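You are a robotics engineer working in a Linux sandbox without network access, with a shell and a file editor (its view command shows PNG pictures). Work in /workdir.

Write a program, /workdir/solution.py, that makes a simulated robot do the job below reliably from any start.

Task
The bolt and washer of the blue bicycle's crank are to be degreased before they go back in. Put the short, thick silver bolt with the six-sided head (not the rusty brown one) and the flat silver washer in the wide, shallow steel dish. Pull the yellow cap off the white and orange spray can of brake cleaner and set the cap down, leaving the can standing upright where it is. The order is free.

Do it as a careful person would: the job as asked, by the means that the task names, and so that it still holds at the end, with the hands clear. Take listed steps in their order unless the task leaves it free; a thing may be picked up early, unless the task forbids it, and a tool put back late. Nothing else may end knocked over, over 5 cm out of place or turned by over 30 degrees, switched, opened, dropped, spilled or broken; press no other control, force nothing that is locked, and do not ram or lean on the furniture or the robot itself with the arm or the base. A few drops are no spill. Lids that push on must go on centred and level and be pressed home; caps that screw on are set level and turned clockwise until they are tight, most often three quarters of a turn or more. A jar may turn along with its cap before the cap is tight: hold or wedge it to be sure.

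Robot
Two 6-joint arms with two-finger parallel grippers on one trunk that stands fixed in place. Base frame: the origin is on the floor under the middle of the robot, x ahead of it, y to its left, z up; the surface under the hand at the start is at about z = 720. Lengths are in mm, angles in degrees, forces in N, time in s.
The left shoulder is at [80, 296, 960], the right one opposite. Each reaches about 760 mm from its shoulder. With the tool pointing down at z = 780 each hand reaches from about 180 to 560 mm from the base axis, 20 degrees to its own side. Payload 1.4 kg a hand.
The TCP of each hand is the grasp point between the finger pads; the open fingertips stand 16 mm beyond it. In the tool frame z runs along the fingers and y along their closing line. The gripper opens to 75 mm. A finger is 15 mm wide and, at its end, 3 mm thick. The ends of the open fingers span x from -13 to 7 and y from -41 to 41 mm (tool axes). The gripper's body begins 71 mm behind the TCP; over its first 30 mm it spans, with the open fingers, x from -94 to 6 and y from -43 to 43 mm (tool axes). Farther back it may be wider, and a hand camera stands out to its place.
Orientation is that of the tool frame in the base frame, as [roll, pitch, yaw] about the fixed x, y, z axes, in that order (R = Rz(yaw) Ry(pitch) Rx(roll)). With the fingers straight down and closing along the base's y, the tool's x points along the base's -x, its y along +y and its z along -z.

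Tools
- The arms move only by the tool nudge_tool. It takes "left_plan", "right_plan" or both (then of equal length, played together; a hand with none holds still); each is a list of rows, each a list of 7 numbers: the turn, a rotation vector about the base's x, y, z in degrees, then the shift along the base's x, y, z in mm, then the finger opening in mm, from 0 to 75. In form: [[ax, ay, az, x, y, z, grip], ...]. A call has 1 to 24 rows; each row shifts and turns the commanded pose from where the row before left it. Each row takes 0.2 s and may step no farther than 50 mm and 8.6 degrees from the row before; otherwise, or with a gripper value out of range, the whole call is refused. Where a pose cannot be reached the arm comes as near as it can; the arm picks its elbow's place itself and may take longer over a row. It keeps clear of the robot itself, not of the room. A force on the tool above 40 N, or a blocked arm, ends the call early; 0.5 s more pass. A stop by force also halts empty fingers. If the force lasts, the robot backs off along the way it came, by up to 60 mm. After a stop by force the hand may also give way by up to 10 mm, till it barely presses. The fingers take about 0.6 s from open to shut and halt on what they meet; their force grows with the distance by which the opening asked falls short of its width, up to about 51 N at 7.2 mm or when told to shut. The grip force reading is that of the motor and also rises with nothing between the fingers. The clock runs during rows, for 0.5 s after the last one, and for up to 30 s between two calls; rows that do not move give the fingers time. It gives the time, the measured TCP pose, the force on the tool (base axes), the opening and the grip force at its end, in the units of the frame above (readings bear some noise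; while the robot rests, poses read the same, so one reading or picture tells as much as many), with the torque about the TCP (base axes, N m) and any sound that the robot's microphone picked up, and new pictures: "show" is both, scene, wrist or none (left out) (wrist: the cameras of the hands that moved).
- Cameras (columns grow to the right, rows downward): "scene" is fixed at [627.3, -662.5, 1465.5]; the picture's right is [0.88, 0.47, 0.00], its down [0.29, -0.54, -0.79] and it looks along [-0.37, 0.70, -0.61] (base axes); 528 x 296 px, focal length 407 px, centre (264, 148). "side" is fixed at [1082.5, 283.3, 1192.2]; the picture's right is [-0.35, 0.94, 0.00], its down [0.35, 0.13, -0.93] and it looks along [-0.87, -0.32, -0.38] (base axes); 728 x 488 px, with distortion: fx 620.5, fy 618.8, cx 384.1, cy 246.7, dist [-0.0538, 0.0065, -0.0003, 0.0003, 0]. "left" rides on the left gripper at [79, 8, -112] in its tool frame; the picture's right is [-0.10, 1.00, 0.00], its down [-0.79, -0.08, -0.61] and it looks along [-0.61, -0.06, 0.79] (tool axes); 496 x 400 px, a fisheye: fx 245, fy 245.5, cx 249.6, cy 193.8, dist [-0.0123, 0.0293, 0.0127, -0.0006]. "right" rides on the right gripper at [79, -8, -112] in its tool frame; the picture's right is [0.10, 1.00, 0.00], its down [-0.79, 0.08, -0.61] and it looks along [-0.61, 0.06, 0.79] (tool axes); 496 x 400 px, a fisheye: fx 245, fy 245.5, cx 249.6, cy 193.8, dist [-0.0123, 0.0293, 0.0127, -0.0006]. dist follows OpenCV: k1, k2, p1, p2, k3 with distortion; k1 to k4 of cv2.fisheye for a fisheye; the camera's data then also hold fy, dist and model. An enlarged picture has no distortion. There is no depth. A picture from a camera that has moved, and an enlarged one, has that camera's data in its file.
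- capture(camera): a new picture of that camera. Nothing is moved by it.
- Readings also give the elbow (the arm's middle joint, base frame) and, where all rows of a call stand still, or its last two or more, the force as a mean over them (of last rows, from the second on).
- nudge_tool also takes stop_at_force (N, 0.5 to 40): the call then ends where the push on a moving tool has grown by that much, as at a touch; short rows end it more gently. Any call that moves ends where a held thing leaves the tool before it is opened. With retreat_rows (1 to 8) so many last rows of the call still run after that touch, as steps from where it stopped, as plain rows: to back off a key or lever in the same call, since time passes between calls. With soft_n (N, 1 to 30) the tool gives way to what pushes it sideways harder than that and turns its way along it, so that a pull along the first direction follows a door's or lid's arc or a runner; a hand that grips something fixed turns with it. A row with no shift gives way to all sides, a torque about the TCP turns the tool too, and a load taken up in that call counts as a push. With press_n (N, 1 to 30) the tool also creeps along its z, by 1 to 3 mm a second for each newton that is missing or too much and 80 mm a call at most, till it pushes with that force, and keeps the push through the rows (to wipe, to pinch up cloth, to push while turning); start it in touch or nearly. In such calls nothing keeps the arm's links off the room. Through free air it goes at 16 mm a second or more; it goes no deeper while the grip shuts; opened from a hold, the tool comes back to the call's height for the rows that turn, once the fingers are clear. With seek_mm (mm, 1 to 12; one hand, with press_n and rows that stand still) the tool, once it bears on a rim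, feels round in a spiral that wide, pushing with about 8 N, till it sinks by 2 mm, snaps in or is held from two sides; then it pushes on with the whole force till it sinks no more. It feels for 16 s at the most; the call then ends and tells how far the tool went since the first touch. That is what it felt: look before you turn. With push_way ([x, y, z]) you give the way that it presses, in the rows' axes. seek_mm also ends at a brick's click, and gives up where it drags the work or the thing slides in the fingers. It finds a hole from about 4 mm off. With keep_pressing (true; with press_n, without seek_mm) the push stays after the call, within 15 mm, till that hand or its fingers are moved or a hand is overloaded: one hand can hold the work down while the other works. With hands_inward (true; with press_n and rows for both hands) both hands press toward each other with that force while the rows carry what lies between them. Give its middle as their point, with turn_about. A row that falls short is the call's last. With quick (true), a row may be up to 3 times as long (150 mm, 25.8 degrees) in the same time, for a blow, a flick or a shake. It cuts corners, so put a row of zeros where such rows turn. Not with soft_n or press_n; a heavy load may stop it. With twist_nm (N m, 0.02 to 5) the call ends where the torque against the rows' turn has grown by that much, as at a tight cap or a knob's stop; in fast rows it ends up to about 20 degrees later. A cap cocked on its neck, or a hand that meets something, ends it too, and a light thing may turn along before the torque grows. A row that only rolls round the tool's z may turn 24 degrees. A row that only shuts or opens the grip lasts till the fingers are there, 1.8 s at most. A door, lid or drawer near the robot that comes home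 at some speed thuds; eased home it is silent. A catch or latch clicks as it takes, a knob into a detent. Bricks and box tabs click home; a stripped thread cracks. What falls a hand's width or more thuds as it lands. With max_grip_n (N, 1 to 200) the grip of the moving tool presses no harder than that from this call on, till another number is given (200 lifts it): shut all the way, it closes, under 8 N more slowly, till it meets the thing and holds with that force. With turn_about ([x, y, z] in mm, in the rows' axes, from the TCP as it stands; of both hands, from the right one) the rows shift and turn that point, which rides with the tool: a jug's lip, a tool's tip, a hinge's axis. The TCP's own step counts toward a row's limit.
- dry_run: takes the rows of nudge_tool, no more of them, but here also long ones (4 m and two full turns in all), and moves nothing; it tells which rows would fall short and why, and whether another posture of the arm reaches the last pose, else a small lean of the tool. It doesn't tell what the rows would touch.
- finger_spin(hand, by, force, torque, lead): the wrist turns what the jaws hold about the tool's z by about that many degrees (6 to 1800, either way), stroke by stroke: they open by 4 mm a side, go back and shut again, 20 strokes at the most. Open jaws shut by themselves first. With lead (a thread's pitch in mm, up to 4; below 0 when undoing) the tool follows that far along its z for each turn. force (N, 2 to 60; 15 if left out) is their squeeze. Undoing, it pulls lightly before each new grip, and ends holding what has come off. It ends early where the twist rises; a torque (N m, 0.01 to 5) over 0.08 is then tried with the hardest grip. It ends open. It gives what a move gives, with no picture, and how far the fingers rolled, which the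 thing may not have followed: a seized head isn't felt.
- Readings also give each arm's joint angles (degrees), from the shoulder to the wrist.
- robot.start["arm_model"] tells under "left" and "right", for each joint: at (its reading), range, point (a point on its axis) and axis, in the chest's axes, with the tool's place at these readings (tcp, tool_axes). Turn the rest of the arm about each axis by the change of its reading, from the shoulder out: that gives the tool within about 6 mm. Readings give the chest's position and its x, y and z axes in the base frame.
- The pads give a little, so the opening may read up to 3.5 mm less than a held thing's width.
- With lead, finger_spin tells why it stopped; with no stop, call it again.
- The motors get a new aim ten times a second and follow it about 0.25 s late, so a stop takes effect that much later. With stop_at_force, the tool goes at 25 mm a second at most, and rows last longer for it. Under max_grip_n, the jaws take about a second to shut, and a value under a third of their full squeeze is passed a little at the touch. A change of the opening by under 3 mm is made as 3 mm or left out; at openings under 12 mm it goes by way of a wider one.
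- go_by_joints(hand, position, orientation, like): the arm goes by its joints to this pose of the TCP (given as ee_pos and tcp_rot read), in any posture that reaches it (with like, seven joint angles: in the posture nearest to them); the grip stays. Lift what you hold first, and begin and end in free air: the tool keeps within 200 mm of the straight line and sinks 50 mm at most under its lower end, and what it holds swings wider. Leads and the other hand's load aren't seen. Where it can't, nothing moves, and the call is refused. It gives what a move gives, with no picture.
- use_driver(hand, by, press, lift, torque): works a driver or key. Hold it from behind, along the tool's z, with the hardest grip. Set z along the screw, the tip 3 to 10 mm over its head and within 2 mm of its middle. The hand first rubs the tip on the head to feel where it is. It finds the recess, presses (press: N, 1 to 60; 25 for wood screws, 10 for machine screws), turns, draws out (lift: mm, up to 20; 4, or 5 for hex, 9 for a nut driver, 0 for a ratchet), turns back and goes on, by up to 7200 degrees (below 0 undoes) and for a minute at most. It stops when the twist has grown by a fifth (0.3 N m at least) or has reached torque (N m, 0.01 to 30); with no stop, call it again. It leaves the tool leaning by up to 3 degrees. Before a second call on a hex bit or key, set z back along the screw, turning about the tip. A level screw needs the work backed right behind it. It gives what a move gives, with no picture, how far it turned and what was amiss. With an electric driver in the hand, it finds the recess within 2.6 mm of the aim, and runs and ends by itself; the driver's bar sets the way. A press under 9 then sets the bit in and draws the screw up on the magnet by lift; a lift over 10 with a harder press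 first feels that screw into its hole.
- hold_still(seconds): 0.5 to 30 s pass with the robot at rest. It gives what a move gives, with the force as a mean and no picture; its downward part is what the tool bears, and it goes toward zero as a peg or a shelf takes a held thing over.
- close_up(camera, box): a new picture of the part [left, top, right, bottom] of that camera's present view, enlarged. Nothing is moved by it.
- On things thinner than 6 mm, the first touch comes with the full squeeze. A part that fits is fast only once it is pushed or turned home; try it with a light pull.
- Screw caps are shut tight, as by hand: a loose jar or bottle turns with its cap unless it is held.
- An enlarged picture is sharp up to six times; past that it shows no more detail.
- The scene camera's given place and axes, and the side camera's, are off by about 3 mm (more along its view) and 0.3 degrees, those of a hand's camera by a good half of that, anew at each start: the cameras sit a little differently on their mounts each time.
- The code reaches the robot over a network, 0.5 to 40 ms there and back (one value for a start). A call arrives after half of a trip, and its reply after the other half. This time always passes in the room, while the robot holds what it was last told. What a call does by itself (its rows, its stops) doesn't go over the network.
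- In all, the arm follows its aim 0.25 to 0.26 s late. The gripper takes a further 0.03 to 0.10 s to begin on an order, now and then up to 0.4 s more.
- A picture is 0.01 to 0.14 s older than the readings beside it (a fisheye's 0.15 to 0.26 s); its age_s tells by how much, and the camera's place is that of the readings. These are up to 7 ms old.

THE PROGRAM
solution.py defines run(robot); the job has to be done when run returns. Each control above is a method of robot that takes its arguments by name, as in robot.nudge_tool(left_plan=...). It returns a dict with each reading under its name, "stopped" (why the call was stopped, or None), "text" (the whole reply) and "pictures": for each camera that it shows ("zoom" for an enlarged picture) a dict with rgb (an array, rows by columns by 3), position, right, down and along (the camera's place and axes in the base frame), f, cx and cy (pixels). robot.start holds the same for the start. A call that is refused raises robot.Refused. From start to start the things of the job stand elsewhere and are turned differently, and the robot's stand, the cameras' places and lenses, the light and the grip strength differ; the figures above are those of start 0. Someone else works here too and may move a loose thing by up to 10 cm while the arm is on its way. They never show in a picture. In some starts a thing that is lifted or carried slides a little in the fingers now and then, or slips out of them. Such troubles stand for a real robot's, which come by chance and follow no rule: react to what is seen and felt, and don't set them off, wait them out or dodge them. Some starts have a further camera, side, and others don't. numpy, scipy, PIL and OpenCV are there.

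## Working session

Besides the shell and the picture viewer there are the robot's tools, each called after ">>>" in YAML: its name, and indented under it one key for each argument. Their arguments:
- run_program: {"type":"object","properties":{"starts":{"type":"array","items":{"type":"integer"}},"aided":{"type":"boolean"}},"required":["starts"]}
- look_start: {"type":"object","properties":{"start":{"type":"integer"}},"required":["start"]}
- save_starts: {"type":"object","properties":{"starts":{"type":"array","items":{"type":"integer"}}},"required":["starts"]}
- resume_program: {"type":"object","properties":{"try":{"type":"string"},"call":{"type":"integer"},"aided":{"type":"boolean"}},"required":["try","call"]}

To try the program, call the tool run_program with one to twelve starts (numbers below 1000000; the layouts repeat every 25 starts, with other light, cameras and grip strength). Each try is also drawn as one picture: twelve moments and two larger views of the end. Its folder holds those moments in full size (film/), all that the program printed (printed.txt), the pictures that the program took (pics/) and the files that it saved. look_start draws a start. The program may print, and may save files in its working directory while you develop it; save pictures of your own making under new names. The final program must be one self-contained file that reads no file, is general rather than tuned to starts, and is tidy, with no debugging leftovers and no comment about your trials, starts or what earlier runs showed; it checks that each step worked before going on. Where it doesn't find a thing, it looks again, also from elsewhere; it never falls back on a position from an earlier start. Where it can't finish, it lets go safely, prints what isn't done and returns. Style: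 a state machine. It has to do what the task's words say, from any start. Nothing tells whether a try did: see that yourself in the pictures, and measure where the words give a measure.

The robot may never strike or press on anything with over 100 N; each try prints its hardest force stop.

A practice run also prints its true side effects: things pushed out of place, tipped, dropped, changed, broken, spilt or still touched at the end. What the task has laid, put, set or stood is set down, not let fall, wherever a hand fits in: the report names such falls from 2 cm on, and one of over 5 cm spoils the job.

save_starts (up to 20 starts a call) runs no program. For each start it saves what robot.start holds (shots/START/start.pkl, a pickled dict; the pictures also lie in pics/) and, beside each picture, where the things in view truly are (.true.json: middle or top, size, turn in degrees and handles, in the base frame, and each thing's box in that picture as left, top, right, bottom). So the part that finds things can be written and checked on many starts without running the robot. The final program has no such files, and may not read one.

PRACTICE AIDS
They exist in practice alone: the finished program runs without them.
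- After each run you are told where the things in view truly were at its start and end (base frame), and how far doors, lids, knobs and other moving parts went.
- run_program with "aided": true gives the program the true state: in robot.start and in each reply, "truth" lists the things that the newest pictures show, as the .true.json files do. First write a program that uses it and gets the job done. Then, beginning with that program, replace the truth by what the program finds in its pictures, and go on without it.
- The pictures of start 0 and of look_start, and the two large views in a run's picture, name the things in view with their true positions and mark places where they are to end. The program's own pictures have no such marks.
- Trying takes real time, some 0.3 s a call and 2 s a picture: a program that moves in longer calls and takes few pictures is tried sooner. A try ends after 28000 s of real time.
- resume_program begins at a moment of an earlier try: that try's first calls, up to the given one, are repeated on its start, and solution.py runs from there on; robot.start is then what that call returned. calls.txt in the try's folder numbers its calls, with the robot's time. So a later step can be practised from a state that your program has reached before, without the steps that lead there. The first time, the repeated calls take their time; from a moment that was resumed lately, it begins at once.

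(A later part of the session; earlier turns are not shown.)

```bash
cd /workdir && cat parts/30_finding.py parts/55_room.py
```

```text
# ---------------------------------------------------------------------------------- finding things

@dataclass(frozen=True)
class Shape:
    """A thing made of coaxial cylinders (from, to, radius) about its middle.

    rings are further circles (along the axis, radius) that show as edges. lies lists the ways
    in which it can rest, as (height of the middle, rise of the axis). marks are level circles
    (height, radius) to look for all over the top. grain is the mm per pixel at which it is fitted.
    A hollow thing shows its lower rings only through its mouth, which has that radius.
    A head (from, to, radius) is a six-sided prism.
    """
    name: str
    solids: tuple
    rings: tuple
    lies: tuple
    marks: tuple
    grain: float
    least_fit: float
    mouth: float = 0.0
    head: tuple = ()

    @property
    def circles(self):
        return [(z, radius) for low, high, radius in self.solids for z in (low, high)] + list(self.rings)

    @property
    def rounded(self):
        """The shape with a round head, which fits roughly however the head is turned."""
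        if not self.head:
            return self
        return replace(self, solids=self.solids + ((*self.head[:2], 0.94 * self.head[2]),), head=())

    @property
    def size(self):
        return max(np.hypot(z, radius) for z, radius in self.circles)

    def raised(self, floor):
        return replace(self, lies=tuple((height + floor, rise) for height, rise in self.lies),
                       marks=tuple((height + floor, radius) for height, radius in self.marks))

    def points(self, found):
        """Points on the thing's circles, where it was found."""
        rotation = Rotation.align_vectors([found.axis], [UP])[0].as_matrix()
        return np.vstack([circle(radius, 10) + (0, 0, z) for z, radius in self.rounded.circles]) @ rotation.T + found.place

    def attitudes(self, near=None):
        """The heights and rotations in which the thing can rest: all, or in fine steps near an axis."""
        headings, rolls = (range(0, 360, 15), [0]) if near is None else (range(0, 360, 6), range(0, 60, 12))
        for height, rise in self.lies:
            for heading, roll in itertools.product([0] if abs(rise) == 90 else headings, rolls):
                rotation = Rotation.from_euler("ZYZ", [heading, 90 - rise, roll], degrees=True).as_matrix()
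                if near is None or rotation[:, 2] @ near > 0.965:
                    yield height, rotation

    def edges(self, eye):
        """Short lines along the edges that are seen from eye, all in the thing's own frame."""
        lines, spacing = [], 2 * self.grain
        bearing, distance = np.arctan2(eye[1], eye[0]), np.hypot(*eye[:2])
        for z, radius in self.circles:
            ring = circle(radius, int(2 * np.pi * radius / spacing)) + (0, 0, z)
            lines.append(np.stack([ring, np.roll(ring, 1, 0)], 1))
        for (low, high, radius), side in itertools.product(self.solids, (-1, 1)):
            if distance > radius:
                angle = bearing + side * np.arccos(radius / distance)
                flank = radius * np.array([np.cos(angle), np.sin(angle), 0])
                lines.append(dashes(flank + low * UP, flank + high * UP, spacing))
        if self.head:
            lower, upper = (circle(self.head[2], 6) + z * UP for z in self.head[:2])
            ends = (lower, upper), (lower, np.roll(lower, 1, 0)), (upper, np.roll(upper, 1, 0))
            lines += [dashes(start, end, spacing) for starts, stops in ends for start, end in zip(starts, stops)]
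        lines = np.vstack(lines)
        middles = lines.mean(1)
        ways = unit(eye - middles)
        sight = middles + np.linspace(0.05, 1.4, 30)[:, None, None] ** 2 * self.size * ways
        radial, hidden = np.hypot(sight[..., 0], sight[..., 1]), np.zeros(len(lines), bool)
        bodies = [(low, high, radius - radial) for low, high, radius in self.solids]
        if self.head:
            faces = circle(1, 12)[1::2]
            bodies.append((*self.head[:2], faces[0, 0] * self.head[2] - (sight @ faces.T).max(-1)))
        for low, high, depth in bodies:
            hidden |= ((sight[..., 2] > low) & (sight[..., 2] < high) & (depth > 0.2)).any(0)
        if self.mouth:
            passing = middles - ways * middles[:, 2:] / ways[:, 2:]
            hidden |= np.linalg.norm(passing, axis=1) > self.mouth + 0.5
        return lines[~hidden]


WASHER = Shape("washer", (), ((0.8, WASHER_RADIUS), (0.8, WASHER_HOLE)), ((1.0, 90),),
               ((2.0, WASHER_RADIUS), (2.0, WASHER_HOLE)), 0.4, 0.66)
BOLT = Shape("bolt", ((-15.5, -1.0, 4.0), (-1.0, 1.0, 9.5)), (),
             ((15.5, 90), (8.5, -90), (9.1, 22), (9.5, 11), (9.5, 0), (9.5, -9), (9.3, -18)),
             ((24.0, 7.5), (15.5, 9.5)), 0.45, 0.38, head=(1.0, 8.5, 8.1))
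DISH = Shape("dish", (), ((0.0, DISH_RADIUS), (DISH_FLOOR - DISH_HEIGHT, DISH_FLOOR_RADIUS)),
             ((DISH_HEIGHT, 90),), ((DISH_HEIGHT, DISH_RADIUS),), 1.0, 0.38, DISH_RADIUS)
CAN = Shape("can", ((-85.0, 42.0, 32.0), (42.0, 86.5, 32.0)), (), ((88.0, 90),), (), 0.9, 0.4)
BARE_CAN = replace(CAN, solids=CAN.solids[:1], marks=((CAP_FOOT, 32.0),))
CAP = Shape("cap", ((-23.0, 22.0, 32.5),), (), ((23.0, 90), (33.0, 0)), (), 0.9, 0.4)
PERCHED_CAP = replace(CAP, lies=tuple((CAP_FOOT + 23.5, rise) for rise in range(90, 30, -10)))
LOOSE = {shape.name: shape for shape in (WASHER, BOLT, CAP)}


@dataclass
class Found:
    place: np.ndarray
    axis: np.ndarray
    fit: float


def unit(vectors):
    return vectors / np.linalg.norm(vectors, axis=-1, keepdims=True)


def dashes(start, end, spacing):
    points = np.linspace(start, end, int(np.linalg.norm(end - start) / spacing) + 2)
    return np.stack([points[:-1], points[1:]], 1)


def edge_field(rgb, seen, floor):
    """Each pixel's edge as a doubled direction, of length one where the edge is distinct."""
    image = blur(np.log(rgb.astype(np.float32) + 12), 1.0)
    down, right = (cv2.Sobel(image, cv2.CV_32F, *order, scale=1 / 8) for order in ((0, 1), (1, 0)))
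    field = np.dstack([(down ** 2 - right ** 2).mean(2), 2 * (down * right).mean(2)])
    strength = (down ** 2 + right ** 2).mean(2)
    usable = cv2.erode(seen.astype(np.uint8), np.ones((5, 5), np.uint8))
    return field * (usable / (strength + floor ** 2))[..., None]


def stencil(lines, half):
    """What edge_field shows of these lines, which are in pixels from the stencil's middle."""
    way = (lines[:, 1] - lines[:, 0]) @ [1, 1j]
    doubled = -way ** 2 / (abs(way) + 1e-9) / abs(way).sum()
    result, places = np.zeros((2 * half + 1,) * 2, complex), lines.mean(1) + half
    for corner in itertools.product((0, 1), repeat=2):
        index = np.floor(places).astype(int) + corner
        np.add.at(result, tuple(np.clip(index, 0, 2 * half).T), doubled * (1 - abs(index - places)).prod(1))
    return np.dstack([result.real, result.imag]).astype(np.float32)


def outline_fits(view, shape, attitudes, near, places):
    """How well the shape's outline fits the view, for each attitude and each of the places."""
    middle = np.r_[near[:2], TABLE + shape.lies[0][0]]
    sight = middle - view.place
    first = unit(np.cross(sight, [0.1, 1.0, 0.0]))
    across = np.array([first, np.cross(unit(sight), first)])

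    def flat(points):
        rays = points - view.place
        return rays @ across.T * (sight @ sight / (rays @ sight))[..., None] / shape.grain

    shifts = flat(places + (0, 0, shape.lies[0][0]))
    half = int(1.25 * shape.size / shape.grain) + int(8 / shape.grain)
    reach = int(abs(shifts).max()) + 2
    steps = np.arange(-half - reach, half + reach + 1) * shape.grain
    points = middle + steps[:, None, None] * across[0] + steps[None, :, None] * across[1]
    excess = shape.grain / view.pixel_size(middle)
    field = edge_field(*view.sample(blur(view.rgb, 0.5 * excess) if excess > 1.3 else view.rgb, points), 0.02)
    index = (shifts[..., ::-1] + reach).astype(np.float32)
    fits = []
    for height, rotation in attitudes:
        centre = np.r_[near[:2], TABLE + height]
        lines = flat(shape.edges((view.place - centre) @ rotation) @ rotation.T + centre)
        fit = cv2.matchTemplate(field, stencil(lines, half), cv2.TM_CCORR)
        fits.append(cv2.remap(fit, index, None, cv2.INTER_LINEAR))
    return np.array(fits)


def matches(views, shape, attitudes, near, reach, votes):
    """The three best fits within reach of a place, each as the mean of the votes best views."""
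    attitudes, places = list(attitudes), grid(around(near, reach), shape.grain)
    fits = np.sort([outline_fits(view, shape, attitudes, near, places) for view in views], 0)[-votes:].mean(0)
    for _ in range(3):
        way, i, j = np.unravel_index(fits.argmax(), fits.shape)
        height, rotation = attitudes[way]
        yield Found(places[i, j] + height * UP, rotation[:, 2], float(fits.max()))
        alike = np.array([other[:, 2] @ rotation[:, 2] > 0.9 for _, other in attitudes])
        fits[alike[:, None, None] & (apart(places, places[i, j]) < shape.size / 2)] = -1


def best_views(views, point, radius):
    """The views that show a point, the best first and no two from one place."""
    chosen, views = {}, [view for view in views if view.shows(point, radius) > 0.4]
    for view in sorted(views, key=lambda view: view.pixel_size(point) / view.shows(point, radius) ** 3):
        chosen.setdefault(tuple(view.place.round()), view)
    return list(chosen.values())


def fit_shape(views, shape, near, reach, votes):
    """The shape's best fit within reach of a place."""
    rough = matches(views, shape.rounded, shape.attitudes(), near, reach, votes)
    if not shape.head:
        return next(rough)
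    fine = [next(matches(views, shape, shape.attitudes(found.axis), found.place, 4, votes)) for found in rough]
    return max(fine, key=lambda found: found.fit)


def follow(views, shape, place, reach, rise=0):
    """The best place near the given one for a large upright thing, and the share of it that is in sight.

    The fit counts only what is in sight, and holds from close by as well.
    """
    steps = np.arange(-reach, reach + 0.1, reach / 12)
    offsets = np.array(list(itertools.product(steps, steps, np.arange(-rise, rise + 1, 2))))
    fits, shares = np.zeros((2, len(offsets)))
    for view in views:
        lines = shape.edges(view.place - place)[::2] + place
        pixels = view.project(lines + offsets[:, None, None])
        middles, way = pixels.mean(2).astype(np.float32), (pixels[:, :, 1] - pixels[:, :, 0]) @ [1j, 1]
        field = cv2.remap(edge_field(view.rgb, view.free, 0.025), middles, None, cv2.INTER_LINEAR) @ [1, -1j]
        fits -= (field * (way / (abs(way) + 1e-9)) ** 2).real.mean(1)
        shares += view.sees(middles).mean(1)
    fits /= np.maximum(shares, 0.5)
    best = fits.argmax()
    return Found(place + offsets[best], UP, float(fits[best])), shares[best]


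def follow_far(views, shape, place):
    """The best place for a large upright thing that may have been moved by a hand's length."""
    guesses = (follow(views, shape, place + (x, y, 0), 24)[0] for x, y in itertools.product(range(-96, 97, 48), repeat=2))
    return follow(views, shape, max(guesses, key=lambda found: found.fit).place, 12)[0]


def peaks(score, places, count, spacing):
    score, found = score.copy(), []
    while len(found) < count and score.max() > -np.inf:
        found.append(places[np.unravel_index(score.argmax(), score.shape)])
        score[apart(places, found[-1]) < spacing] = -np.inf
    return found


def mark_scores(views, shape, area, votes):
    """All over the area, how well the shape's level circles show in the views."""
    step = 2 * shape.grain
    coarse, scores = grid(area, step)[::10, ::10], []
    for view in views:
        score = np.zeros(grid(area, step).shape[:2], np.float32)
        rows, columns = np.nonzero(view.sees(view.project(coarse)))
        if len(rows):
            part = np.s_[max(rows.min() - 2, 0) * 10:(rows.max() + 3) * 10,
                         max(columns.min() - 2, 0) * 10:(columns.max() + 3) * 10]
            for height, radius in shape.marks:
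                field = edge_field(*view.sample(view.rgb, grid(area, step, TABLE + height)[part]), 0.02)
                ring, half = circle(radius / step, 200)[:, :2], int(radius / step) + 2
                field = np.pad(field, ((half, half), (half, half), (0, 0)))
                kernel = stencil(np.stack([ring, np.roll(ring, 1, 0)], 1), half)
                score[part] += cv2.matchTemplate(field, kernel, cv2.TM_CCORR) / len(shape.marks)
        scores.append(ndimage.maximum_filter(score, 3))
    return np.sort(scores, 0)[-votes:].mean(0), grid(area, step)


def yellow(rgb):
    red, green, blue = np.moveaxis(rgb.astype(np.float32) + 1, -1, 0)
    return ((blue < 0.55 * green) & (green > 0.58 * red) & (green < 1.1 * red) & (red > 50)).astype(np.float32)


def colour_at(view, place):
    return np.median(view.sample(view.rgb, place + circle(6, 12)[None])[0][0], 0)


def looks_yellow(views, place):
    return yellow(np.array([colour_at(view, place) for view in views])).mean() >= 0.5


def looks_silver(views, place):
    """Whether a place is not rusty brown, compared with the rest of the pictures."""
    tints = [colour_at(view, place) / (np.median(view.rgb[view.free > 0], 0) + 1) for view in views]
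    red, _, blue = np.median(tints, 0)
    return red < 1.3 * blue


def cap_scores(views, area, foot, votes):
    """All over the area, how much of a cap with its foot at this height would be yellow."""
    places, scores = grid(area, 4), []
    samples = np.vstack([circle(26, 8) + (0, 0, foot + z) for z in (6, 22, 38)])
    for view in views:
        mask = yellow(view.rgb)
        values, seen = np.moveaxis([view.sample(mask, places + sample) for sample in samples], 1, 0)
        scores.append((values * seen).mean(0))
    return np.sort(scores, 0)[-votes:].mean(0), places


def shows_cap(views, place, reach):
    """Whether the views show the cap on top of a can within reach of the place."""
    return bool(cap_scores(views, around(place, reach), CAP_FOOT, min(len(views), 3))[0].max() > 0.5)


def likely_places(views, shape, area, votes, allowed=None):
    """The few places in the area that look most like the shape."""
    if shape.marks:
        scores, places = mark_scores(views, shape, area, votes)
    else:
        scores, places = cap_scores(views, area, CAP_FOOT if shape is CAN else 0.0, votes + 1)
    if allowed:
        scores[~allowed(places)] = 0
    return peaks(scores, places, 8, shape.size)


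def mount_error(views, mount, opening):
    """How far the hand's camera sits from its given place, by where it sees the fingertips.

    The views have their poses in the tool frame and show different backgrounds.
    """
    half, tips = opening / 2 + SEEN_TIP[1], []
    for side in (-1, 1):
        points = grid((-4, 16, side * half - 9, side * half + 9), 0.1, SEEN_TIP[2])
        grey = blur(np.max([view.sample(log_grey(view.rgb), points)[0] for view in views], 0), 1.5)
        labels = ndimage.label(grey < (np.percentile(grey[:15], 10) + np.percentile(grey, 60)) / 2)[0]
        finger = labels == np.bincount(labels[0], labels[0] > 0).argmax()
        last = np.nonzero(finger.sum(1) >= 12)[0].max(initial=0)
        if last < 20 or not 25 < finger[last - 10].sum() < 52:
            return np.zeros(3)
        tips.append((points[last, 0, 0], points[last - 10][finger[last - 10], 1].mean(), SEEN_TIP[2]))
    scale = (tips[1][1] - tips[0][1]) / (2 * half)
    error = SEEN_TIP * (1, 0, 1) - (np.mean(tips, 0) - mount[:3, 3]) / scale - mount[:3, 3]
    return error if np.linalg.norm(error) < 8 else np.zeros(3)


# ---------------------------------------------------------------------------------- planning

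CHEST = np.array([[-150.0, -442.0, 785.0], [173.0, 442.0, 858.0]])
PEDESTALS = np.array([(60.0, y, z, 75.0) for y in (-300, 300) for z in (875, 910, 945)])
STANCE_SCALE = np.array([1.0, 1.0, 1.0, 2.0, 2.5, 2.5])
ARM_BALLS = 9
BODY = ARM_BALLS + len(HAND_BALLS)
COLOURS = {"washer": looks_silver, "bolt": looks_silver, "cap": looks_yellow}


def ball_gaps(first, second):
    """For each set of balls in first, its least gap to the balls of second."""
    gaps = cdist(first[..., :3].reshape(-1, 3), second[:, :3]) - second[:, 3]
    return (gaps.min(1).reshape(first.shape[:2]) - first[..., 3]).min(1)


def box_gaps(balls, box):
    outside = np.maximum(box[0] - balls[..., :3], balls[..., :3] - box[1])
    return np.linalg.norm(outside.clip(min=0), axis=-1) + outside.max(-1).clip(max=0) - balls[..., 3]


def coarse(balls):
    """Fewer and larger balls that hold an arm and its hand."""
    small = balls[:, 3] == 0
    _, index = np.unique(np.round(balls[small, :3] / 25), axis=0, return_index=True)
    return np.vstack([balls[~small], balls[small][index] + (0, 0, 0, 8)])


def between(first, second, step=12.0):
    count = int(np.linalg.norm((second - first) * STANCE_SCALE) / step) + 1
    return np.linspace(first, second, count + 1)[1:]


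def cheapest_path(nodes, prices, passable):
    """A way from the first stance to the second through the others, or None."""
    lengths = cdist(nodes * STANCE_SCALE, nodes * STANCE_SCALE)
    near = lengths <= np.sort(lengths, 1)[:, min(14, len(nodes) - 1), None]
    costs, checked = np.where(near | near.T, (lengths + 1) * (prices[:, None] + prices), np.inf), set()
    for _ in range(300):
        totals, before = dijkstra(costs, indices=0, return_predecessors=True)
        if np.isinf(totals[1]):
            break
        path = [1]
        while path[0]:
            path.insert(0, before[path[0]])
        legs = set(itertools.pairwise(path)) - checked
        blocked = [leg for leg in legs if not passable(*nodes[list(leg)])]
        checked |= legs.difference(blocked)
        for leg in blocked:
            costs[leg] = costs[leg[::-1]] = np.inf
        if not blocked:
            return straightened(list(nodes[path]), passable)
    return None


def straightened(path, passable):
    for last in range(len(path) - 1, 1, -1):
        if passable(path[0], path[last]):
            return path[:1] + straightened(path[last:], passable)
    return path[:1] + straightened(path[1:], passable) if len(path) > 1 else path


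class Room:
    """What stands on the top, how clear of it a stance is, and ways through it."""

    RADII = {"can": CAN_RADIUS, "cap": 40.0, "dish": DISH_RADIUS, "bolt": 14.0, "washer": 14.0}
    TOPS = {"can": 88.0, "cap": 36.0, "bolt": 15.5}

    def __init__(self, rig):
        self.rig, self.things, self.capped, self.shunned = rig, {}, True, []
        self.random = np.random.default_rng(0)

    def floor(self, place):
        """How far above the top a thing rests at this place."""
        in_dish = "dish" in self.things and apart(place, self.things["dish"].place) < DISH_FLOOR_RADIUS
        return DISH_FLOOR if in_dish else 0.0

    def on_can(self, place):
        return "can" in self.things and apart(place, self.things["can"].place) < 45

    def shape_of(self, name, place):
        if name == "can":
            return CAN if self.capped else BARE_CAN
        if name == "cap" and self.on_can(place):
            return PERCHED_CAP
        return DISH if name == "dish" else LOOSE[name].raised(self.floor(place))

    def spared(self, name):
        """The things that the fingers may touch while they work on the named one."""
        perched = name == "cap" and name in self.things and self.on_can(self.things[name].place)
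        return {name, "can"} if perched else {name}

    def gaps(self, balls, name):
        """How far the balls are from the named thing."""
        thing, (x, y, z, radius) = self.things[name], np.moveaxis(balls, -1, 0)
        out = np.hypot(x - thing.place[0], y - thing.place[1])
        if name == "dish":
            height = np.minimum(z - TABLE, DISH_HEIGHT)
            wall = np.interp(height, [DISH_FLOOR, DISH_HEIGHT], [DISH_FLOOR_RADIUS, DISH_RADIUS])
            return np.hypot(out - wall, z - TABLE - height) - radius - 2
        beside, above = out - self.RADII[name], z - thing.place[2] - self.TOPS[name]
        return np.where(np.minimum(beside, above) > 0, np.hypot(beside, above), np.maximum(beside, above)) - radius

    def in_sight(self, view, point, radius=0.0):
        """Whether neither the can nor the dish's wall hides a low point, or that radius about it, from the camera."""
        ray = np.pad(np.linspace(point, view.place, 200), ((0, 0), (0, 1)))
        return point[2] >= TABLE + DISH_HEIGHT or all(self.gaps(ray, name).min() > radius
                                                      for name in ("can", "dish") if name in self.things)

    def best_fit(self, name, views, places, reach, votes=1, doubt=None):
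        """The named thing's best fit within reach (in its grains) of one of the places, less the doubt in it."""
        def fit(place, reach):
            shape = self.shape_of(name, place)
            middle, reach = np.r_[place[:2], TABLE + shape.lies[0][0]], reach * shape.grain
            chosen = best_views(views, middle, shape.size + reach / 2)
            chosen = ([view for view in chosen if self.in_sight(view, middle)] or chosen)[:2 * votes]
            if not chosen:
                return Found(middle, UP, 0.0)
            found = fit_shape(chosen, shape, place, reach, votes)
            taken = name in LOOSE and any(apart(self.things[other].place, found.place) < 7
                                          for other in LOOSE if other != name and other in self.things)
            if taken or (doubt and name in COLOURS and not COLOURS[name](chosen, found.place)):
                return replace(found, fit=0.0)
            return replace(found, fit=found.fit - doubt(found)) if doubt else found

        best = max((fit(place, reach) for place in places), key=lambda found: found.fit)
        return fit(best.place, 10) if best.fit > 0 else best

    def shift(self, name, found):
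        """Note a thing's new place; the dish takes along what lies in it."""
        for other, thing in self.things.items():
            if name == "dish" and other in LOOSE and self.floor(thing.place):
                self.things[other] = replace(thing, place=thing.place + found.place - self.things[name].place)
        self.things[name] = found

    def unclaimed(self, places, margin=0.0, but=None):
        """Which of the places lie by that margin away from the known things."""
        free = np.ones(places.shape[:-1], bool)
        for name, thing in self.things.items():
            if name != but:
                free &= apart(places, thing.place) > self.RADII[name] + margin
        return free

    def unobstructed(self, view, name):
        """The view without the parts in which the arms or the can may hide the named thing."""
        view, bodies = copy.copy(view), []
        view.free = view.free.copy()
        if view.fisheye is None:
            corners = np.vstack([np.eye(3), -np.eye(3)])
            for arm in self.rig.arms:
                balls = arm.solve(arm.pose[None])[2][0]
                bodies += [np.vstack([ball[:3] + ball[3] * corners for ball in pair]) for pair in itertools.pairwise(balls)]
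                bodies += [carry(arm.pose, part) for part in hand_parts(arm.width)]
        if name != "can" and "can" in self.things:
            can = self.things["can"]
            if view.shows(can.place, 50) > 0.4 and apart(can.place, view.place) < apart(self.things[name].place, view.place):
                bodies.append(CAN.points(can))
        view.hide(bodies, 2)
        return view

    def clearance(self, arm, stances, opening, working_on=None, alone=False):
        """The least gap (mm) between the arm and anything else, and the joints' leeway (degrees).

        While a hand works on something, its fingers and its load may touch that and the top.
        """
        balls, leeway = arm.balls(stance_pose(np.atleast_2d(stances)), opening)
        x, y, z, radius = np.moveaxis(balls, -1, 0)
        strict = np.arange(x.shape[1]) < (BODY if working_on else np.inf)
        unknown = np.maximum(abs(y) - 430, x - 740) + radius > 0
        gaps = np.where(strict, z - radius - TABLE - np.where(unknown, 80, 8), np.inf)
        for name in set(self.things) - {"washer"}:
            gap = self.gaps(balls, name)
            gaps = np.minimum(gaps, np.where(strict | (name not in self.spared(working_on)), gap, np.inf))
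        gaps = np.minimum(gaps, box_gaps(balls, CHEST)).min(1)
        gaps = np.minimum(gaps, ball_gaps(balls[:, ARM_BALLS:], PEDESTALS))
        if not alone:
            other = self.rig.other(arm)
            gaps = np.minimum(gaps, ball_gaps(balls, coarse(other.balls(other.pose[None], other.width)[0][0])) - 10)
        return gaps, leeway

    def merit(self, arm, stances, opening, working_on, approach):
        """How good the stances are to work in, with these (ahead, up) steps free; below 0 is unusable."""
        merit = np.full(len(stances), -np.inf)
        usable = arm.solve(stance_pose(stances))[1] > 4
        if usable.any():
            gaps, leeway = np.min([self.clearance(arm, shifted(stances[usable], ahead=ahead, up=up), opening,
                                                  working_on, alone=True)
                                   for ahead, up in [(0, 0), *approach]], 0)
            value = 100 + 2 * np.minimum(gaps, 22) + 1.5 * np.minimum(leeway, 14)
            wrist = abs(arm.solve(stance_pose(stances[usable]))[0][:, 4:] - (90, 0))
            merit[usable] = np.where((gaps > 5) & (leeway > 4), value - 0.08 * wrist.sum(1), -np.inf)
        for failed in self.shunned:
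            merit -= 25 * np.exp(-(((stances - failed) * STANCE_SCALE / 50) ** 2).sum(1))
        return merit

    def route(self, arm, goal):
        """Stances that lead the arm to the goal clear of everything; a load is kept low."""
        ends, opening = np.array([arm.stance, goal], float), arm.width
        end_gaps, end_leeway = self.clearance(arm, ends, opening)

        def passable(stances, margin):
            gaps, leeway = self.clearance(arm, stances, opening)
            away = cdist(stances * STANCE_SCALE, ends * STANCE_SCALE)
            needed = np.maximum(end_gaps - 2 + 0.15 * away, np.minimum(end_gaps - 2 + 0.4 * away, 0)).min(1)
            return (gaps > np.minimum(margin, needed)) & (leeway > np.minimum(4, (end_leeway - 1 + 0.02 * away).min(1)))

        for margin, count in ((18, 0), (18, 500), (12, 900), (7, 1500)):
            nodes = self.waypoints(ends, count)
            nodes = np.vstack([ends, nodes[passable(nodes, margin)]]) if count else ends
            heights = np.maximum(nodes[:, 2] - ends[:, 2].max(), 0) * bool(len(arm.load))
            path = cheapest_path(nodes, 1 + heights / 20, lambda *leg: passable(between(*leg), margin).all())
            if path:
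                trace("route", arm.name, margin, count, np.round(path).tolist())  #DBG
                return np.vstack([between(*leg, 24.0) for leg in itertools.pairwise(path)])
        raise Trouble(f"the {arm.name} hand has no clear way")

    def waypoints(self, ends, count):
        shares = self.random.random((count, 1))
        nodes = ends[0] + shares * (ends[1] - ends[0]) + self.random.normal(size=(count, 6)) * (110, 70, 0, 20, 10, 0)
        nodes[:, 2] += self.random.choice([0, 0, 30, 70, 130, 190], count)
        lifted = [shifted(end, ahead=-back, up=up) for end in ends for back in (0, 60) for up in (25, 60, 120, 180)]
        return np.vstack([nodes, *lifted])
```

```bash
cd /workdir && sed -n 1,300p parts/60_job.py
```

```text
# ---------------------------------------------------------------------------------- the job

LOOKOUTS = ((300, 300, 965, 0, 10, 0), (330, 150, 965, -20, 15, 0), (450, 220, 965, -10, 30, 0))
FURTHER_LOOKOUTS = ((540, 170, 965, -60, 40, 0), (400, 380, 965, 15, 20, 0), (250, 170, 965, -40, 0, 0))
REST = (290, 400, 985, 0, 5, 0)
CRUISE = TABLE + 225
NEWS = 0.4
OPENINGS = {"washer": 38.0, "bolt": 38.0, "cap": OPEN}
PINCHES = {"washer": (1.0, 2.0), "bolt": (7.0, 9.0), "cap": (12.0, 20.0)}
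WIDTHS = {"washer": (0.7, 27), "bolt": (10, 27), "cap": (55, 70)}
HOLD_HEIGHT, HOLD_TILT, HOLD_BACK = 102.0, 79.0, 11.0
PULL_HEIGHT, PULL_BACK, MOST_SKEW = 159.0, 3.5, 44.0
PULL_FORCE, PRY_TORQUE, LIFT = 6.0, 1.2, 68.0
TASKS = {"washer": "the washer is not set down in the dish", "bolt": "the bolt is not set down in the dish",
         "cap": "the cap is not off the can and set down"}
MOST_TRIES, MOST_STEPS = 7, 250


def own(arm, stance):
    """A stance of the left arm, mirrored for the right one."""
    return np.array(stance, float) * (1, arm.side, 1, arm.side, 1, arm.side)


def fan(arm, point, turns, tilts, leans=(0,)):
    """All these angles of a stance; turns count from the way in which the arm reaches out to the point."""
    bearing = np.degrees(np.arctan2(*(point[:2] - arm.model.base)[::-1]))
    return np.array(list(itertools.product(turns, tilts, leans)), float) + (bearing, 0, 0)


class Job:
    """The state machine: each state is a method that does one step and returns the next state."""

    def __init__(self, robot):
        self.rig = Rig(robot)
        self.room = Room(self.rig)
        self.things, self.last_seen = self.room.things, {}
        self.done, self.fallen, self.unsure, self.tries = set(), set(), [], dict.fromkeys(TASKS, 0)
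        self.task, self.arm, self.holder = "washer", self.rig.left, self.rig.right
        self.stance = self.hold = self.tilt = None
        self.landings = 0

    def run(self):
        state = self.calibrate
        for step in range(MOST_STEPS + 3):
            trace("STATE", state.__name__)  #DBG
            try:
                state = (state if step < MOST_STEPS else self.finish)()
            except (Trouble, self.rig.robot.Refused) as trouble:
                print(f"{state.__name__}: {trouble}")
                trace("TROUBLE", trouble)  #DBG
                state = self.recover
            if state is None:
                break
        for task in TASKS:
            if task not in self.done:
                print("Not done:", TASKS[task])

    # ------------------------------------------------------------------ going and looking

    def go(self, arm, stance):
        """Take the hand to the stance; down among the things it keeps an eye on them on its way."""
        route = self.room.route(arm, stance)
        while len(route) > 7 and route[4:, 2].min() < CRUISE - 20:
            arm.move(route[:5])
            route = route[5:]
            if arm.stance[2] < CRUISE + 20:
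                self.watch(arm)
                if self.room.clearance(arm, route, arm.width)[0].min() < 5:
                    raise Trouble(f"the way of the {arm.name} hand is no longer clear")
        arm.move(route)

    def rest(self, arm):
        if np.linalg.norm(arm.stance[:3] - own(arm, REST)[:3]) > 30:
            self.go(arm, own(arm, REST))

    def go_above(self, arm, stance, back=0.0):
        """Go as near as the arm gets to a place over the stance that is higher than all things."""
        above = shifted((*stance[:2], CRUISE, stance[3], min(stance[4], 50), stance[5]), ahead=-back)
        options = np.vstack([above, between(above, own(arm, REST))])
        gaps, leeway = self.room.clearance(arm, options, arm.width)
        self.go(arm, options[np.argmax((gaps > 18) & (leeway > 8))])

    def track(self, name, views):
        """Follow a large thing that someone may move; tell whether it stands where it stood."""
        place = self.things[name].place
        shape, views = self.room.shape_of(name, place), [self.room.unobstructed(view, name) for view in views]
        found, share = follow(views, shape, place, 12)
        trace("track", name, found, share)  #DBG
        if found.fit < shape.least_fit and share > 0.5:
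            other = follow_far(views, shape, place)
            trace("track elsewhere", name, other)  #DBG
            found = other if other.fit > max(found.fit + 0.1, shape.least_fit) else found
        if found.fit < shape.least_fit:
            return share < 0.8 or found.fit > shape.least_fit / 2
        self.room.shift(name, found)
        return apart(found.place, place) < 8

    def watch(self, arm):
        """Take new pictures, and bring the places of the hand, the can and the dish up to date."""
        for _ in range(4):
            view = self.rig.look(arm)
            views = [view] * view.located + [self.rig.scene_view()]
            self.unsure = [name for name in ("can", "dish") if name in self.things and not self.track(name, views)]
            keep("watch", views=views, things=dict(self.things), poses=[(a.pose, a.width) for a in self.rig.arms], capped=self.room.capped)  #DBG
            if not self.unsure:
                break
        return view

    def still_clear(self, arm, stance, opening, working_on):
        if self.unsure:
            raise Trouble(f"the {self.unsure[0]} is not where it was")
        return self.room.clearance(arm, stance, opening, working_on, alone=True)[0][0] > 2

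    def sight(self, view, spread=0):
        """Find the task's thing at its known place or within spread of it, in a view of the working hand."""
        place = self.things[self.task].place
        views = [view] if self.task == "cap" else self.rig.hand_tiles(self.arm, view, around(place, spread + 9), 3)
        places = grid(around(place, spread), 22).reshape(-1, 3) + (11, 11, 0) if spread else [place]
        found = self.room.best_fit(self.task, views, places, 30)
        trace("sight", self.task, found, found.place - place, len(views))  #DBG
        keep("sight", views=views, found=found, name=self.task)  #DBG
        if found.fit < LOOSE[self.task].least_fit:
            raise Trouble(f"the {self.task} is not where it was")
        self.things[self.task] = found
        return found

    def aim(self):
        """Aim the stance at the task's thing; tell whether things still lie as it was planned for."""
        before, view = self.things[self.task], self.watch(self.arm)
        found = self.sight(view) if self.room.in_sight(view, before.place, 7.0) else self.things[self.task]
        self.stance[:3] += found.place - before.place
        return (self.still_clear(self.arm, self.stance, self.arm.grip, self.task)
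                and np.linalg.norm(found.place - before.place) < 12 and abs(found.axis @ before.axis) > 0.9)

    def missing(self):
        wanted = ["can", "dish"] + [task for task in TASKS if task not in self.done and self.tries[task] < MOST_TRIES]
        return [name for name in wanted if name not in self.things and (name != "cap" or not self.room.capped)]

    def find(self, name, views, effort):
        """The named thing's sure fit, or None. One that got away lies where the top has changed."""
        shape, top = self.room.shape_of(name, np.zeros(3)), self.rig.map
        news = np.maximum(top.changes(), top.bumps() * (effort > 2)) * self.room.unclaimed(top.points, but="dish")
        places = likely_places(views, shape, WORK_AREA, 3, self.room.unclaimed)
        if name in LOOSE:
            last = self.last_seen.get(name, places[0])
            ranks = np.where(news > NEWS, news - 0.001 * apart(top.points, last), -np.inf)
            places += [last, *peaks(ranks, top.points, 8 * effort, shape.size)]

        def doubt(found):
            if top.highest(news, found.place, shape.size / 2)[0] > NEWS:
                return 0.0
            return 0.08 if abs(found.axis[2]) > 0.9 else 1.0

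        found = self.room.best_fit(name, views, places, 40, 2, doubt)
        trace("seek", name, found, len(places), self.room.capped)  #DBG
        return found if found.fit >= shape.least_fit else None

    def seek_on_can(self, views):
        """A cap that has slipped may sit on the can again, or lie askew on top of it."""
        can = self.things["can"].place
        found = self.room.best_fit("cap", views, [can], 32, 3, lambda found: 0.0)
        trace("seek on can", found, found.place - can)  #DBG
        if found.fit >= CAP.least_fit and self.room.on_can(found.place):
            self.room.capped = apart(found.place, can) < 5 and found.axis[2] > 0.97
            if not self.room.capped:
                self.things["cap"] = found

    def seek(self, wide, close, effort):
        """Search the pictures for the things whose places are not known."""
        for name in ("can", "dish", *TASKS):
            if name == "cap" and name in self.missing() and "can" in self.things:
                self.seek_on_can(wide)
            if name in self.missing():
                found = self.find(name, close if name in ("washer", "bolt") else wide, effort)
                if found:
                    self.things[name] = found
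                    if name in {"washer", "bolt"} - self.fallen and self.room.floor(found.place):
                        self.done.add(name)

    # ------------------------------------------------------------------ states: getting to know the room

    def calibrate(self):
        """Map the top, and find the errors of the cameras' mounts and of the joints' readings."""
        rig = self.rig
        tiles = rig.scene_tiles(WORK_AREA, 3)
        rig.map = TableMap(tiles)
        for arm in rig.arms:
            self.go(arm, own(arm, LOOKOUTS[0]))
        views = [view for view in map(rig.look, rig.arms) if view.located]
        if views:
            rig.scene_error = rig.map.scene_error(rig.scene, views)
            for tile in tiles:
                tile.pose = moved(tile.pose, rig.scene_error)
            rig.map = TableMap(tiles)
        for arm in rig.arms:
            arm.sightings.clear()
        tips = {arm: [] for arm in rig.arms}
        for stance, arm in itertools.product(LOOKOUTS, rig.arms):
            self.go(arm, own(arm, stance))
            view = rig.look(arm)
            tips[arm].append(rig.fingertip_view(arm))
            if view.located:
                rig.map.add(view)
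        for arm in rig.arms:
            trace("mount", arm.name, mount_error(tips[arm], arm.mount, arm.width))  #DBG
            arm.remount(mount_error(tips[arm], arm.mount, arm.width))
        return self.survey

    def survey(self):
        """Look over the top with both hands, from ever more places while something is missing."""
        rig, wide, close = self.rig, [], []
        rig.map.renew()
        for effort, stance in enumerate(LOOKOUTS[::-1] + FURTHER_LOOKOUTS, 2 - len(LOOKOUTS)):
            for arm in rig.arms:
                self.go(arm, own(arm, stance))
                view = self.watch(arm)
                for name in self.unsure:
                    del self.things[name]
                if view.located:
                    rig.map.add(view)
                    wide.append(view)
                    close += rig.hand_tiles(arm, view, WORK_AREA, 3)
            if effort > 0 and close:
                if self.last_seen: keep("survey", wide=wide, close=close, unlike=rig.map.unlike.astype(np.float16), last=dict(self.last_seen), known=dict(self.things))  #DBG
                self.seek(wide + [rig.scene_view()], close, effort)
                if not self.missing():
                    break
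        for task in TASKS:
            if self.lacks(task):
                self.tries[task] += 3
        return self.choose

    def lacks(self, task):
        """Whether the place of something that the task needs is not known."""
        needed = {task, "dish"} if task != "cap" else {"can"} if self.room.capped else {"can", "cap"}
        return task not in self.done and not needed <= set(self.things)

    def choose(self):
        waiting = [task for task in TASKS if task not in self.done and self.tries[task] < MOST_TRIES]
        if not waiting:
            return self.finish
        self.task = next((task for task in waiting if not self.lacks(task)), None)
        if self.task is None:
            self.task = waiting[0]
            return self.survey
        self.tries[self.task] += 1
        return self.plan_cap if self.task == "cap" and self.room.capped else self.plan_pick

    # ------------------------------------------------------------------ states: picking a thing up

    def pinches(self, arm):
        """The stances in which the arm could pinch the task's thing, with their merits."""
        thing = self.things[self.task]
        leans = (0, -10, 10, -20, 20) if self.task == "bolt" else (0,)
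        angles = fan(arm, thing.place, range(-90, 91, 10), range(0, 51, 5), leans)
        below, depth = PINCHES[self.task]
        stances = pinching(thing.place - below * UP, angles, depth)
        too_low = TABLE + self.room.floor(thing.place) - arm.lowest(stances, OPENINGS[self.task])
        stances[:, 2] += too_low.clip(min=0) * (angles[:, 2] != 0)
        merits = self.room.merit(arm, stances, OPENINGS[self.task], self.task, [(0, 32), (0, 100)])
        askew = np.maximum(abs(stance_pose(stances)[:, :2, 1] @ thing.axis[:2]) - 0.1, 0)
        return stances, merits - 250 * askew - 0.012 * (self.level_tilt(stances) - 10) ** 2 - abs(angles[:, 2])

    def level_tilt(self, stances):
        """The tilt at which the task's thing, pinched in these stances, would rest on a level top."""
        thing, heading = self.things[self.task], np.radians(stances[..., 3])
        if self.task != "cap" or not self.room.on_can(thing.place):
            return stances[..., 4]
        forward = thing.axis[0] * np.cos(heading) + thing.axis[1] * np.sin(heading)
        return stances[..., 4] + np.degrees(np.arctan2(forward, thing.axis[2]))

    def plan_pick(self):
        """Choose the hand and its stance; one that also reaches the dish comes first."""
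        options = []
        for arm in self.rig.arms:
            stances, merits = self.pinches(arm)
            if self.task != "cap":
                ends, end_merits = self.settings(arm, self.dish_spots(), range(0, 51, 5))
                change = abs(stances[:, 4, None] - ends[:, 4])
                merits += np.where(change <= 25, end_merits - 0.5 * change, -np.inf).max(1).clip(min=100)
            options.append((merits.max(), arm, stances[merits.argmax()]))
            trace("option", arm.name, float(merits.max()), stances[merits.argmax()])  #DBG
        merit, self.arm, self.stance = max(options, key=lambda option: option[0])
        if np.isinf(merit):
            raise Trouble(f"no hand can get at the {self.task}")
        return self.approach

    def approach(self):
        arm = self.arm
        self.rest(self.rig.other(arm))
        arm.set_grip(OPENINGS[self.task])
        if arm.stance[2] > CRUISE - 50 or apart(arm.stance, self.stance) > 80:
            self.go_above(arm, self.stance)
            self.watch(arm)
            if not self.still_clear(arm, self.stance, arm.grip, self.task):
                return self.plan_pick
        for height in (100, 60 if self.task == "cap" else 32):
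            self.go(arm, shifted(self.stance, up=height))
            if not self.aim():
                return self.plan_pick
```

```bash
cd /workdir && sed -n 300,580p parts/60_job.py
```

```text
                return self.plan_pick
        self.landings = 0
        return self.descend

    def descend(self):
        """Lower the open fingers about the thing; the washer needs them on the top and abreast of its middle."""
        arm = self.arm
        arm.creep(shifted(self.stance, up=45 if self.task == "cap" else 14))
        if not self.aim():
            return self.plan_pick
        if arm.creep(self.stance, beyond=8.0 if self.task == "washer" else 0.0):
            arm.strain(arm.joints, -3.0 * UP)
        self.landings += 1
        if self.task == "washer" and self.landings < 4:
            trace("landed", arm.stance - self.stance)  #DBG
            self.rig.look(arm)
            if abs((arm.stance - self.stance)[:3] @ level_way(self.stance)) > 2.2:
                arm.move(shifted(self.stance, up=32), 8.0)
                return self.descend
        return self.pinch

    def pinch(self):
        arm = self.arm
        trace("down", arm.stance - self.stance)  #DBG
        arm.set_grip(0.0)
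        least, most = WIDTHS[self.task]
        if not least < arm.width < most:
            raise Trouble(f"the fingers missed the {self.task}")
        self.tilt = self.level_tilt(self.stance)
        arm.take(LOOSE[self.task].points(self.things.pop(self.task)), stance_pose(self.stance))
        if self.task == "cap":
            return self.lift_cap
        arm.move(shifted(self.stance, up=36), 8.0)
        return self.carry

    # ------------------------------------------------------------------ states: carrying and setting down

    def settings(self, arm, spots, tilts):
        """The stances in which the arm could set its load on these spots, with their merits.

        A washer that has flipped up between the fingers is set down leaning, so that it lies flat.
        """
        by_its_faces = arm.holds and arm.width < 6
        angles = fan(arm, spots.mean(0), range(-75, 76, 15), tilts, (-18, 18) if by_its_faces else (0,))
        stances = np.vstack([pinching(spot, angles, 4.0) for spot in spots])
        stances[:, 2] += np.repeat(spots[:, 2], len(angles)) - arm.lowest(stances, arm.width)
        return stances, self.room.merit(arm, stances, OPENINGS[self.task], self.task, [(0, 25), (0, 55)])

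    def dish_spots(self):
        """Free places on the dish's floor."""
        spots = np.r_[self.things["dish"].place[:2], TABLE + DISH_FLOOR] + np.vstack([circle(16, 6), circle(30, 10)])
        return spots[self.room.unclaimed(spots, 16, but="dish")]

    def bare_spots(self, near):
        """The best few places of bare top near a point, with what speaks against each."""
        spots = grid((220, 620, -400, 400), 20).reshape(-1, 3).astype(float)
        spots = spots[self.room.unclaimed(spots, 65)]
        roughness = self.rig.map.highest(self.rig.map.unlike, spots, 48 if self.task == "cap" else 36)
        costs = 600 * np.maximum(roughness - 0.16, 0) + 0.08 * apart(spots, near)
        best = np.argsort(costs)[:40]
        return spots[best], costs[best] - costs.min()

    def destination(self):
        """Where to set the load: a part in the dish, or else where the other hand can take it over."""
        arm, tilt = self.arm, np.clip(self.tilt, 0, 85)
        tilts = [value for value in tilt + np.arange(-35, 26, 5) if 0 <= value <= 60]
        if self.task != "cap":
            stances, merits = self.settings(arm, self.dish_spots(), [value for value in tilts if value >= tilt - 25])
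            merits -= 0.5 * abs(stances[:, 4] - tilt) + 0.3 * apart(stances, self.things["dish"].place)
            if np.isfinite(merits.max()):
                return stances[merits.argmax()]
        spots, costs = self.bare_spots(arm.stance if self.task == "cap" else np.array([340.0, -20.0 * arm.side]))
        stances, merits = self.settings(arm, spots, tilts)
        merits -= 1.5 * abs(stances[:, 4] - tilt) + np.repeat(costs, len(stances) // len(spots))
        if np.isinf(merits.max()):
            raise Trouble(f"there is no place to set the {self.task} down")
        return stances[merits.argmax()]

    def check_grip(self):
        if not self.arm.holds:
            raise Trouble(f"the {self.task} slipped out of the fingers")

    def carry(self):
        arm = self.arm
        self.watch(arm)
        self.check_grip()
        goal, before = self.destination(), dict(self.things)
        trace("destination", goal)  #DBG
        self.go(arm, shifted(goal, up=45))
        self.watch(arm)
        self.check_grip()
        stirred = any(apart(thing.place, before[name].place) > 12 for name, thing in self.things.items())
        if stirred or not self.still_clear(arm, goal, OPENINGS[self.task], self.task):
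            return self.carry
        self.stance = goal
        return self.set_down

    def set_down(self):
        arm = self.arm
        if not arm.creep(self.stance, beyond=15.0) or arm.stance[2] > self.stance[2] + 22:
            raise Trouble(f"the {self.task} found no support where it should")
        trace("down", arm.stance - self.stance)  #DBG
        self.fallen.discard(self.task)
        self.things[self.task] = Found(arm.let_go(min(arm.width + 20, OPEN)), UP, 0.0)
        arm.move(shifted(arm.stance, up=75 if self.task == "cap" else 60), 10.0)
        return self.check_cap if self.task == "cap" else self.check_part

    def check_part(self):
        """See that the part lies about where it was set; a bolt may tip over and roll."""
        if self.room.floor(self.sight(self.watch(self.arm), 55).place):
            self.done.add(self.task)
        return self.choose

    # ------------------------------------------------------------------ states: the cap

    def plan_cap(self):
        """Choose which hand holds the can and which pulls the cap; they must face each other."""
        can, options = self.things["can"].place, []
        angles = np.arange(40.0, 141.0, 4.0)
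        for holder in self.rig.arms:
            puller = self.rig.other(holder)
            holds = np.array([(*can[:2], TABLE + HOLD_HEIGHT, -holder.side * angle, HOLD_TILT, 0) for angle in angles])
            holds = shifted(holds, ahead=-HOLD_BACK)
            hold_merits = self.room.merit(holder, holds, OPEN, "can", [(-35, 0), (-65, 0)])
            angle, tilt = (values.ravel() for values in np.meshgrid(angles, np.arange(35.0, 86.0, 5.0)))
            pulls = np.column_stack([-puller.side * angle, tilt, 0 * tilt])
            pulls = shifted(pinching(np.r_[can[:2], TABLE + PULL_HEIGHT], pulls, 16.0), ahead=-PULL_BACK)
            pull_merits = self.room.merit(puller, pulls, OPEN, "can", [(-35, 0), (-65, 0), (0, LIFT), (-65, LIFT)])
            skew = abs(angles[:, None] + angle - 180)
            merits = hold_merits[:, None] + pull_merits - 0.3 * abs(tilt - 50) - 0.015 * skew ** 2
            merits[skew > MOST_SKEW] = -np.inf
            hold, pull = np.unravel_index(merits.argmax(), merits.shape)
            options.append((merits.max(), holder, holds[hold], pulls[pull]))
            trace("option", holder.name, float(merits.max()), holds[hold], pulls[pull])  #DBG
        merit, self.holder, self.hold, self.stance = max(options, key=lambda option: option[0])
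        if np.isinf(merit):
            raise Trouble("the hands cannot get at the can from two sides")
        self.arm = self.rig.other(self.holder)
        return self.approach_can

    def approach_can(self):
        before = self.things["can"].place
        for arm, stance in ((self.holder, self.hold), (self.arm, self.stance)):
            self.go_above(arm, stance, back=90)
            arm.set_grip(OPEN)
            self.watch(arm)
        clear = self.still_clear(self.holder, shifted(self.hold, ahead=-65), OPEN, "can")
        if not clear or apart(self.things["can"].place, before) > 8:
            return self.plan_cap
        for stance in (self.hold, self.stance):
            stance[:3] += self.things["can"].place - before
        return self.hold_can

    def grip_can(self, arm, stance):
        """Slide the open fingers around the can or its cap, aiming by the hand's camera, and shut them."""
        place = self.things["can"].place
        self.go(arm, shifted(stance, ahead=-65, up=8))
        for short in (38, 0):
            view = self.rig.look(arm)
            found, _ = follow([view], CAN, place, 12, 0 if view.located else 10)
            trace("aim", arm.name, view.located, found, found.place - place)  #DBG
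            keep("aim", views=[view], found=found)  #DBG
            if found.fit < CAN.least_fit:
                raise Trouble("the can is not where it was")
            goal = stance + np.r_[found.place - place, 0, 0, 0]
            if arm.creep(shifted(goal, ahead=-short), level_way(stance)) and apart(arm.stance, goal) > short + 6:
                raise Trouble(f"the {arm.name} hand met something on its way to the can")
        arm.set_grip(0.0)
        if not 58 < arm.width < 70:
            raise Trouble(f"the {arm.name} hand missed the can")
        self.things["can"] = replace(found, place=np.r_[found.place[:2], place[2]])
        return self.things["can"].place - place

    def hold_can(self):
        self.stance[:3] += self.grip_can(self.holder, self.hold)
        return self.grip_cap

    def grip_cap(self):
        self.grip_can(self.arm, self.stance)
        return self.pull_cap

    def pull_cap(self):
        """Pull the cap and tip it ever harder, while the other hand bears against that, till it gives."""
        arm, holder = self.arm, self.holder
        joints, holding, start = arm.joints, holder.joints, arm.pose
        self.room.capped = False
        self.rig.sounds.clear()
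        for effort in np.linspace(0, 1, 13):
            force, torque = PULL_FORCE * min(0.5 + 2 * effort, 1) * UP, PRY_TORQUE * effort * level_way(self.stance)
            holder.strain(holding, -force, -torque)
            arm.strain(joints, force, torque)
            if "pop" in self.rig.sounds or arm.pose[2, 3] > start[2, 3] + 10:
                break
        else:
            raise Trouble("the cap does not come off")
        holder.strain(holding, -force / 2)
        trace("pulled", float(effort), arm.pose[:3, 3] - start[:3, 3])  #DBG
        cap = Found(np.r_[self.things["can"].place[:2], TABLE + CAP_FOOT + CAP_HEIGHT / 2], UP, 1.0)
        arm.take(CAP.points(cap), start)
        self.stance = pose_stance(start)
        self.tilt = self.stance[4]
        return self.lift_cap

    def lift_cap(self):
        """Raise the cap well clear of the nozzle and take it aside; then let go of the can."""
        lifted, other = shifted(self.stance, up=LIFT), self.rig.other(self.arm)
        self.arm.creep(lifted, UP)
        if self.room.on_can(lifted):
            self.arm.move(shifted(lifted, ahead=-65), 10.0)
        self.withdraw(other)
        self.rest(other)
        return self.carry

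    def check_cap(self):
        """See that the cap is on the top, and that the can stands there without it."""
        self.go_above(self.arm, (*self.arm.stance[:4], 15, 0), back=60)
        views = [self.watch(self.arm), self.rig.scene_view()]
        self.sight(views[0])
        place = self.things["can"].place
        found, share = follow([self.room.unobstructed(view, "can") for view in views], BARE_CAN, place, 12)
        trace("check can", found, share)  #DBG
        if found.fit < BARE_CAN.least_fit or shows_cap(views, place, 8):
            raise Trouble("the can is not seen standing without its cap")
        self.done.add("cap")
        return self.choose

    # ------------------------------------------------------------------ states: trouble and the end

    def withdraw(self, arm):
        """Open the hand and take it back the way it came."""
        height, over_can = arm.stance[2] - TABLE, self.room.on_can(arm.stance)
        around_can = over_can and 70 < height < 190
        arm.let_go(OPEN if around_can or arm.width > 45 else OPENINGS["bolt"])
        if around_can:
            arm.move(shifted(arm.stance, ahead=-65, up=15), 8.0)
        elif over_can or height < 70:
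            arm.move(shifted(arm.stance, up=50), 8.0)

    def recover(self):
        """Free the hands, or carry on with what one still holds; then look anew for what is in doubt."""
        arm = self.arm
        arm.play(arm.still(4))
        self.withdraw(self.rig.other(arm))
        if self.stance is not None:
            self.room.shunned.append(self.stance.copy())
        if arm.holds:
            self.tries[self.task] += 1
            self.rest(self.rig.other(arm))
            if self.tries[self.task] > MOST_TRIES:
                return self.put_down
            return self.lift_cap if self.task == "cap" and self.room.on_can(arm.stance) else self.carry
        if len(arm.load):
            self.fallen.add(self.task)
            self.last_seen[self.task] = arm.pose[:3, 3]
        self.withdraw(arm)
        for each in (arm, self.rig.other(arm)):
            self.watch(each)
            self.rest(each)
        if self.task in self.things:
            self.last_seen[self.task] = self.things.pop(self.task).place
        return self.survey if self.rig.left.sightings or self.rig.right.sightings else self.calibrate

    def put_down(self):
        """Set the load on whatever is below it."""
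        arm = self.arm
        arm.creep(np.r_[arm.stance[:2], TABLE, arm.stance[3:]])
        self.withdraw(arm)
        return self.choose

    def finish(self):
        if self.arm.holds:
            return self.put_down
        for arm in self.rig.arms:
            self.rest(arm)
        return None


def run(robot):
    Job(robot).run()
```

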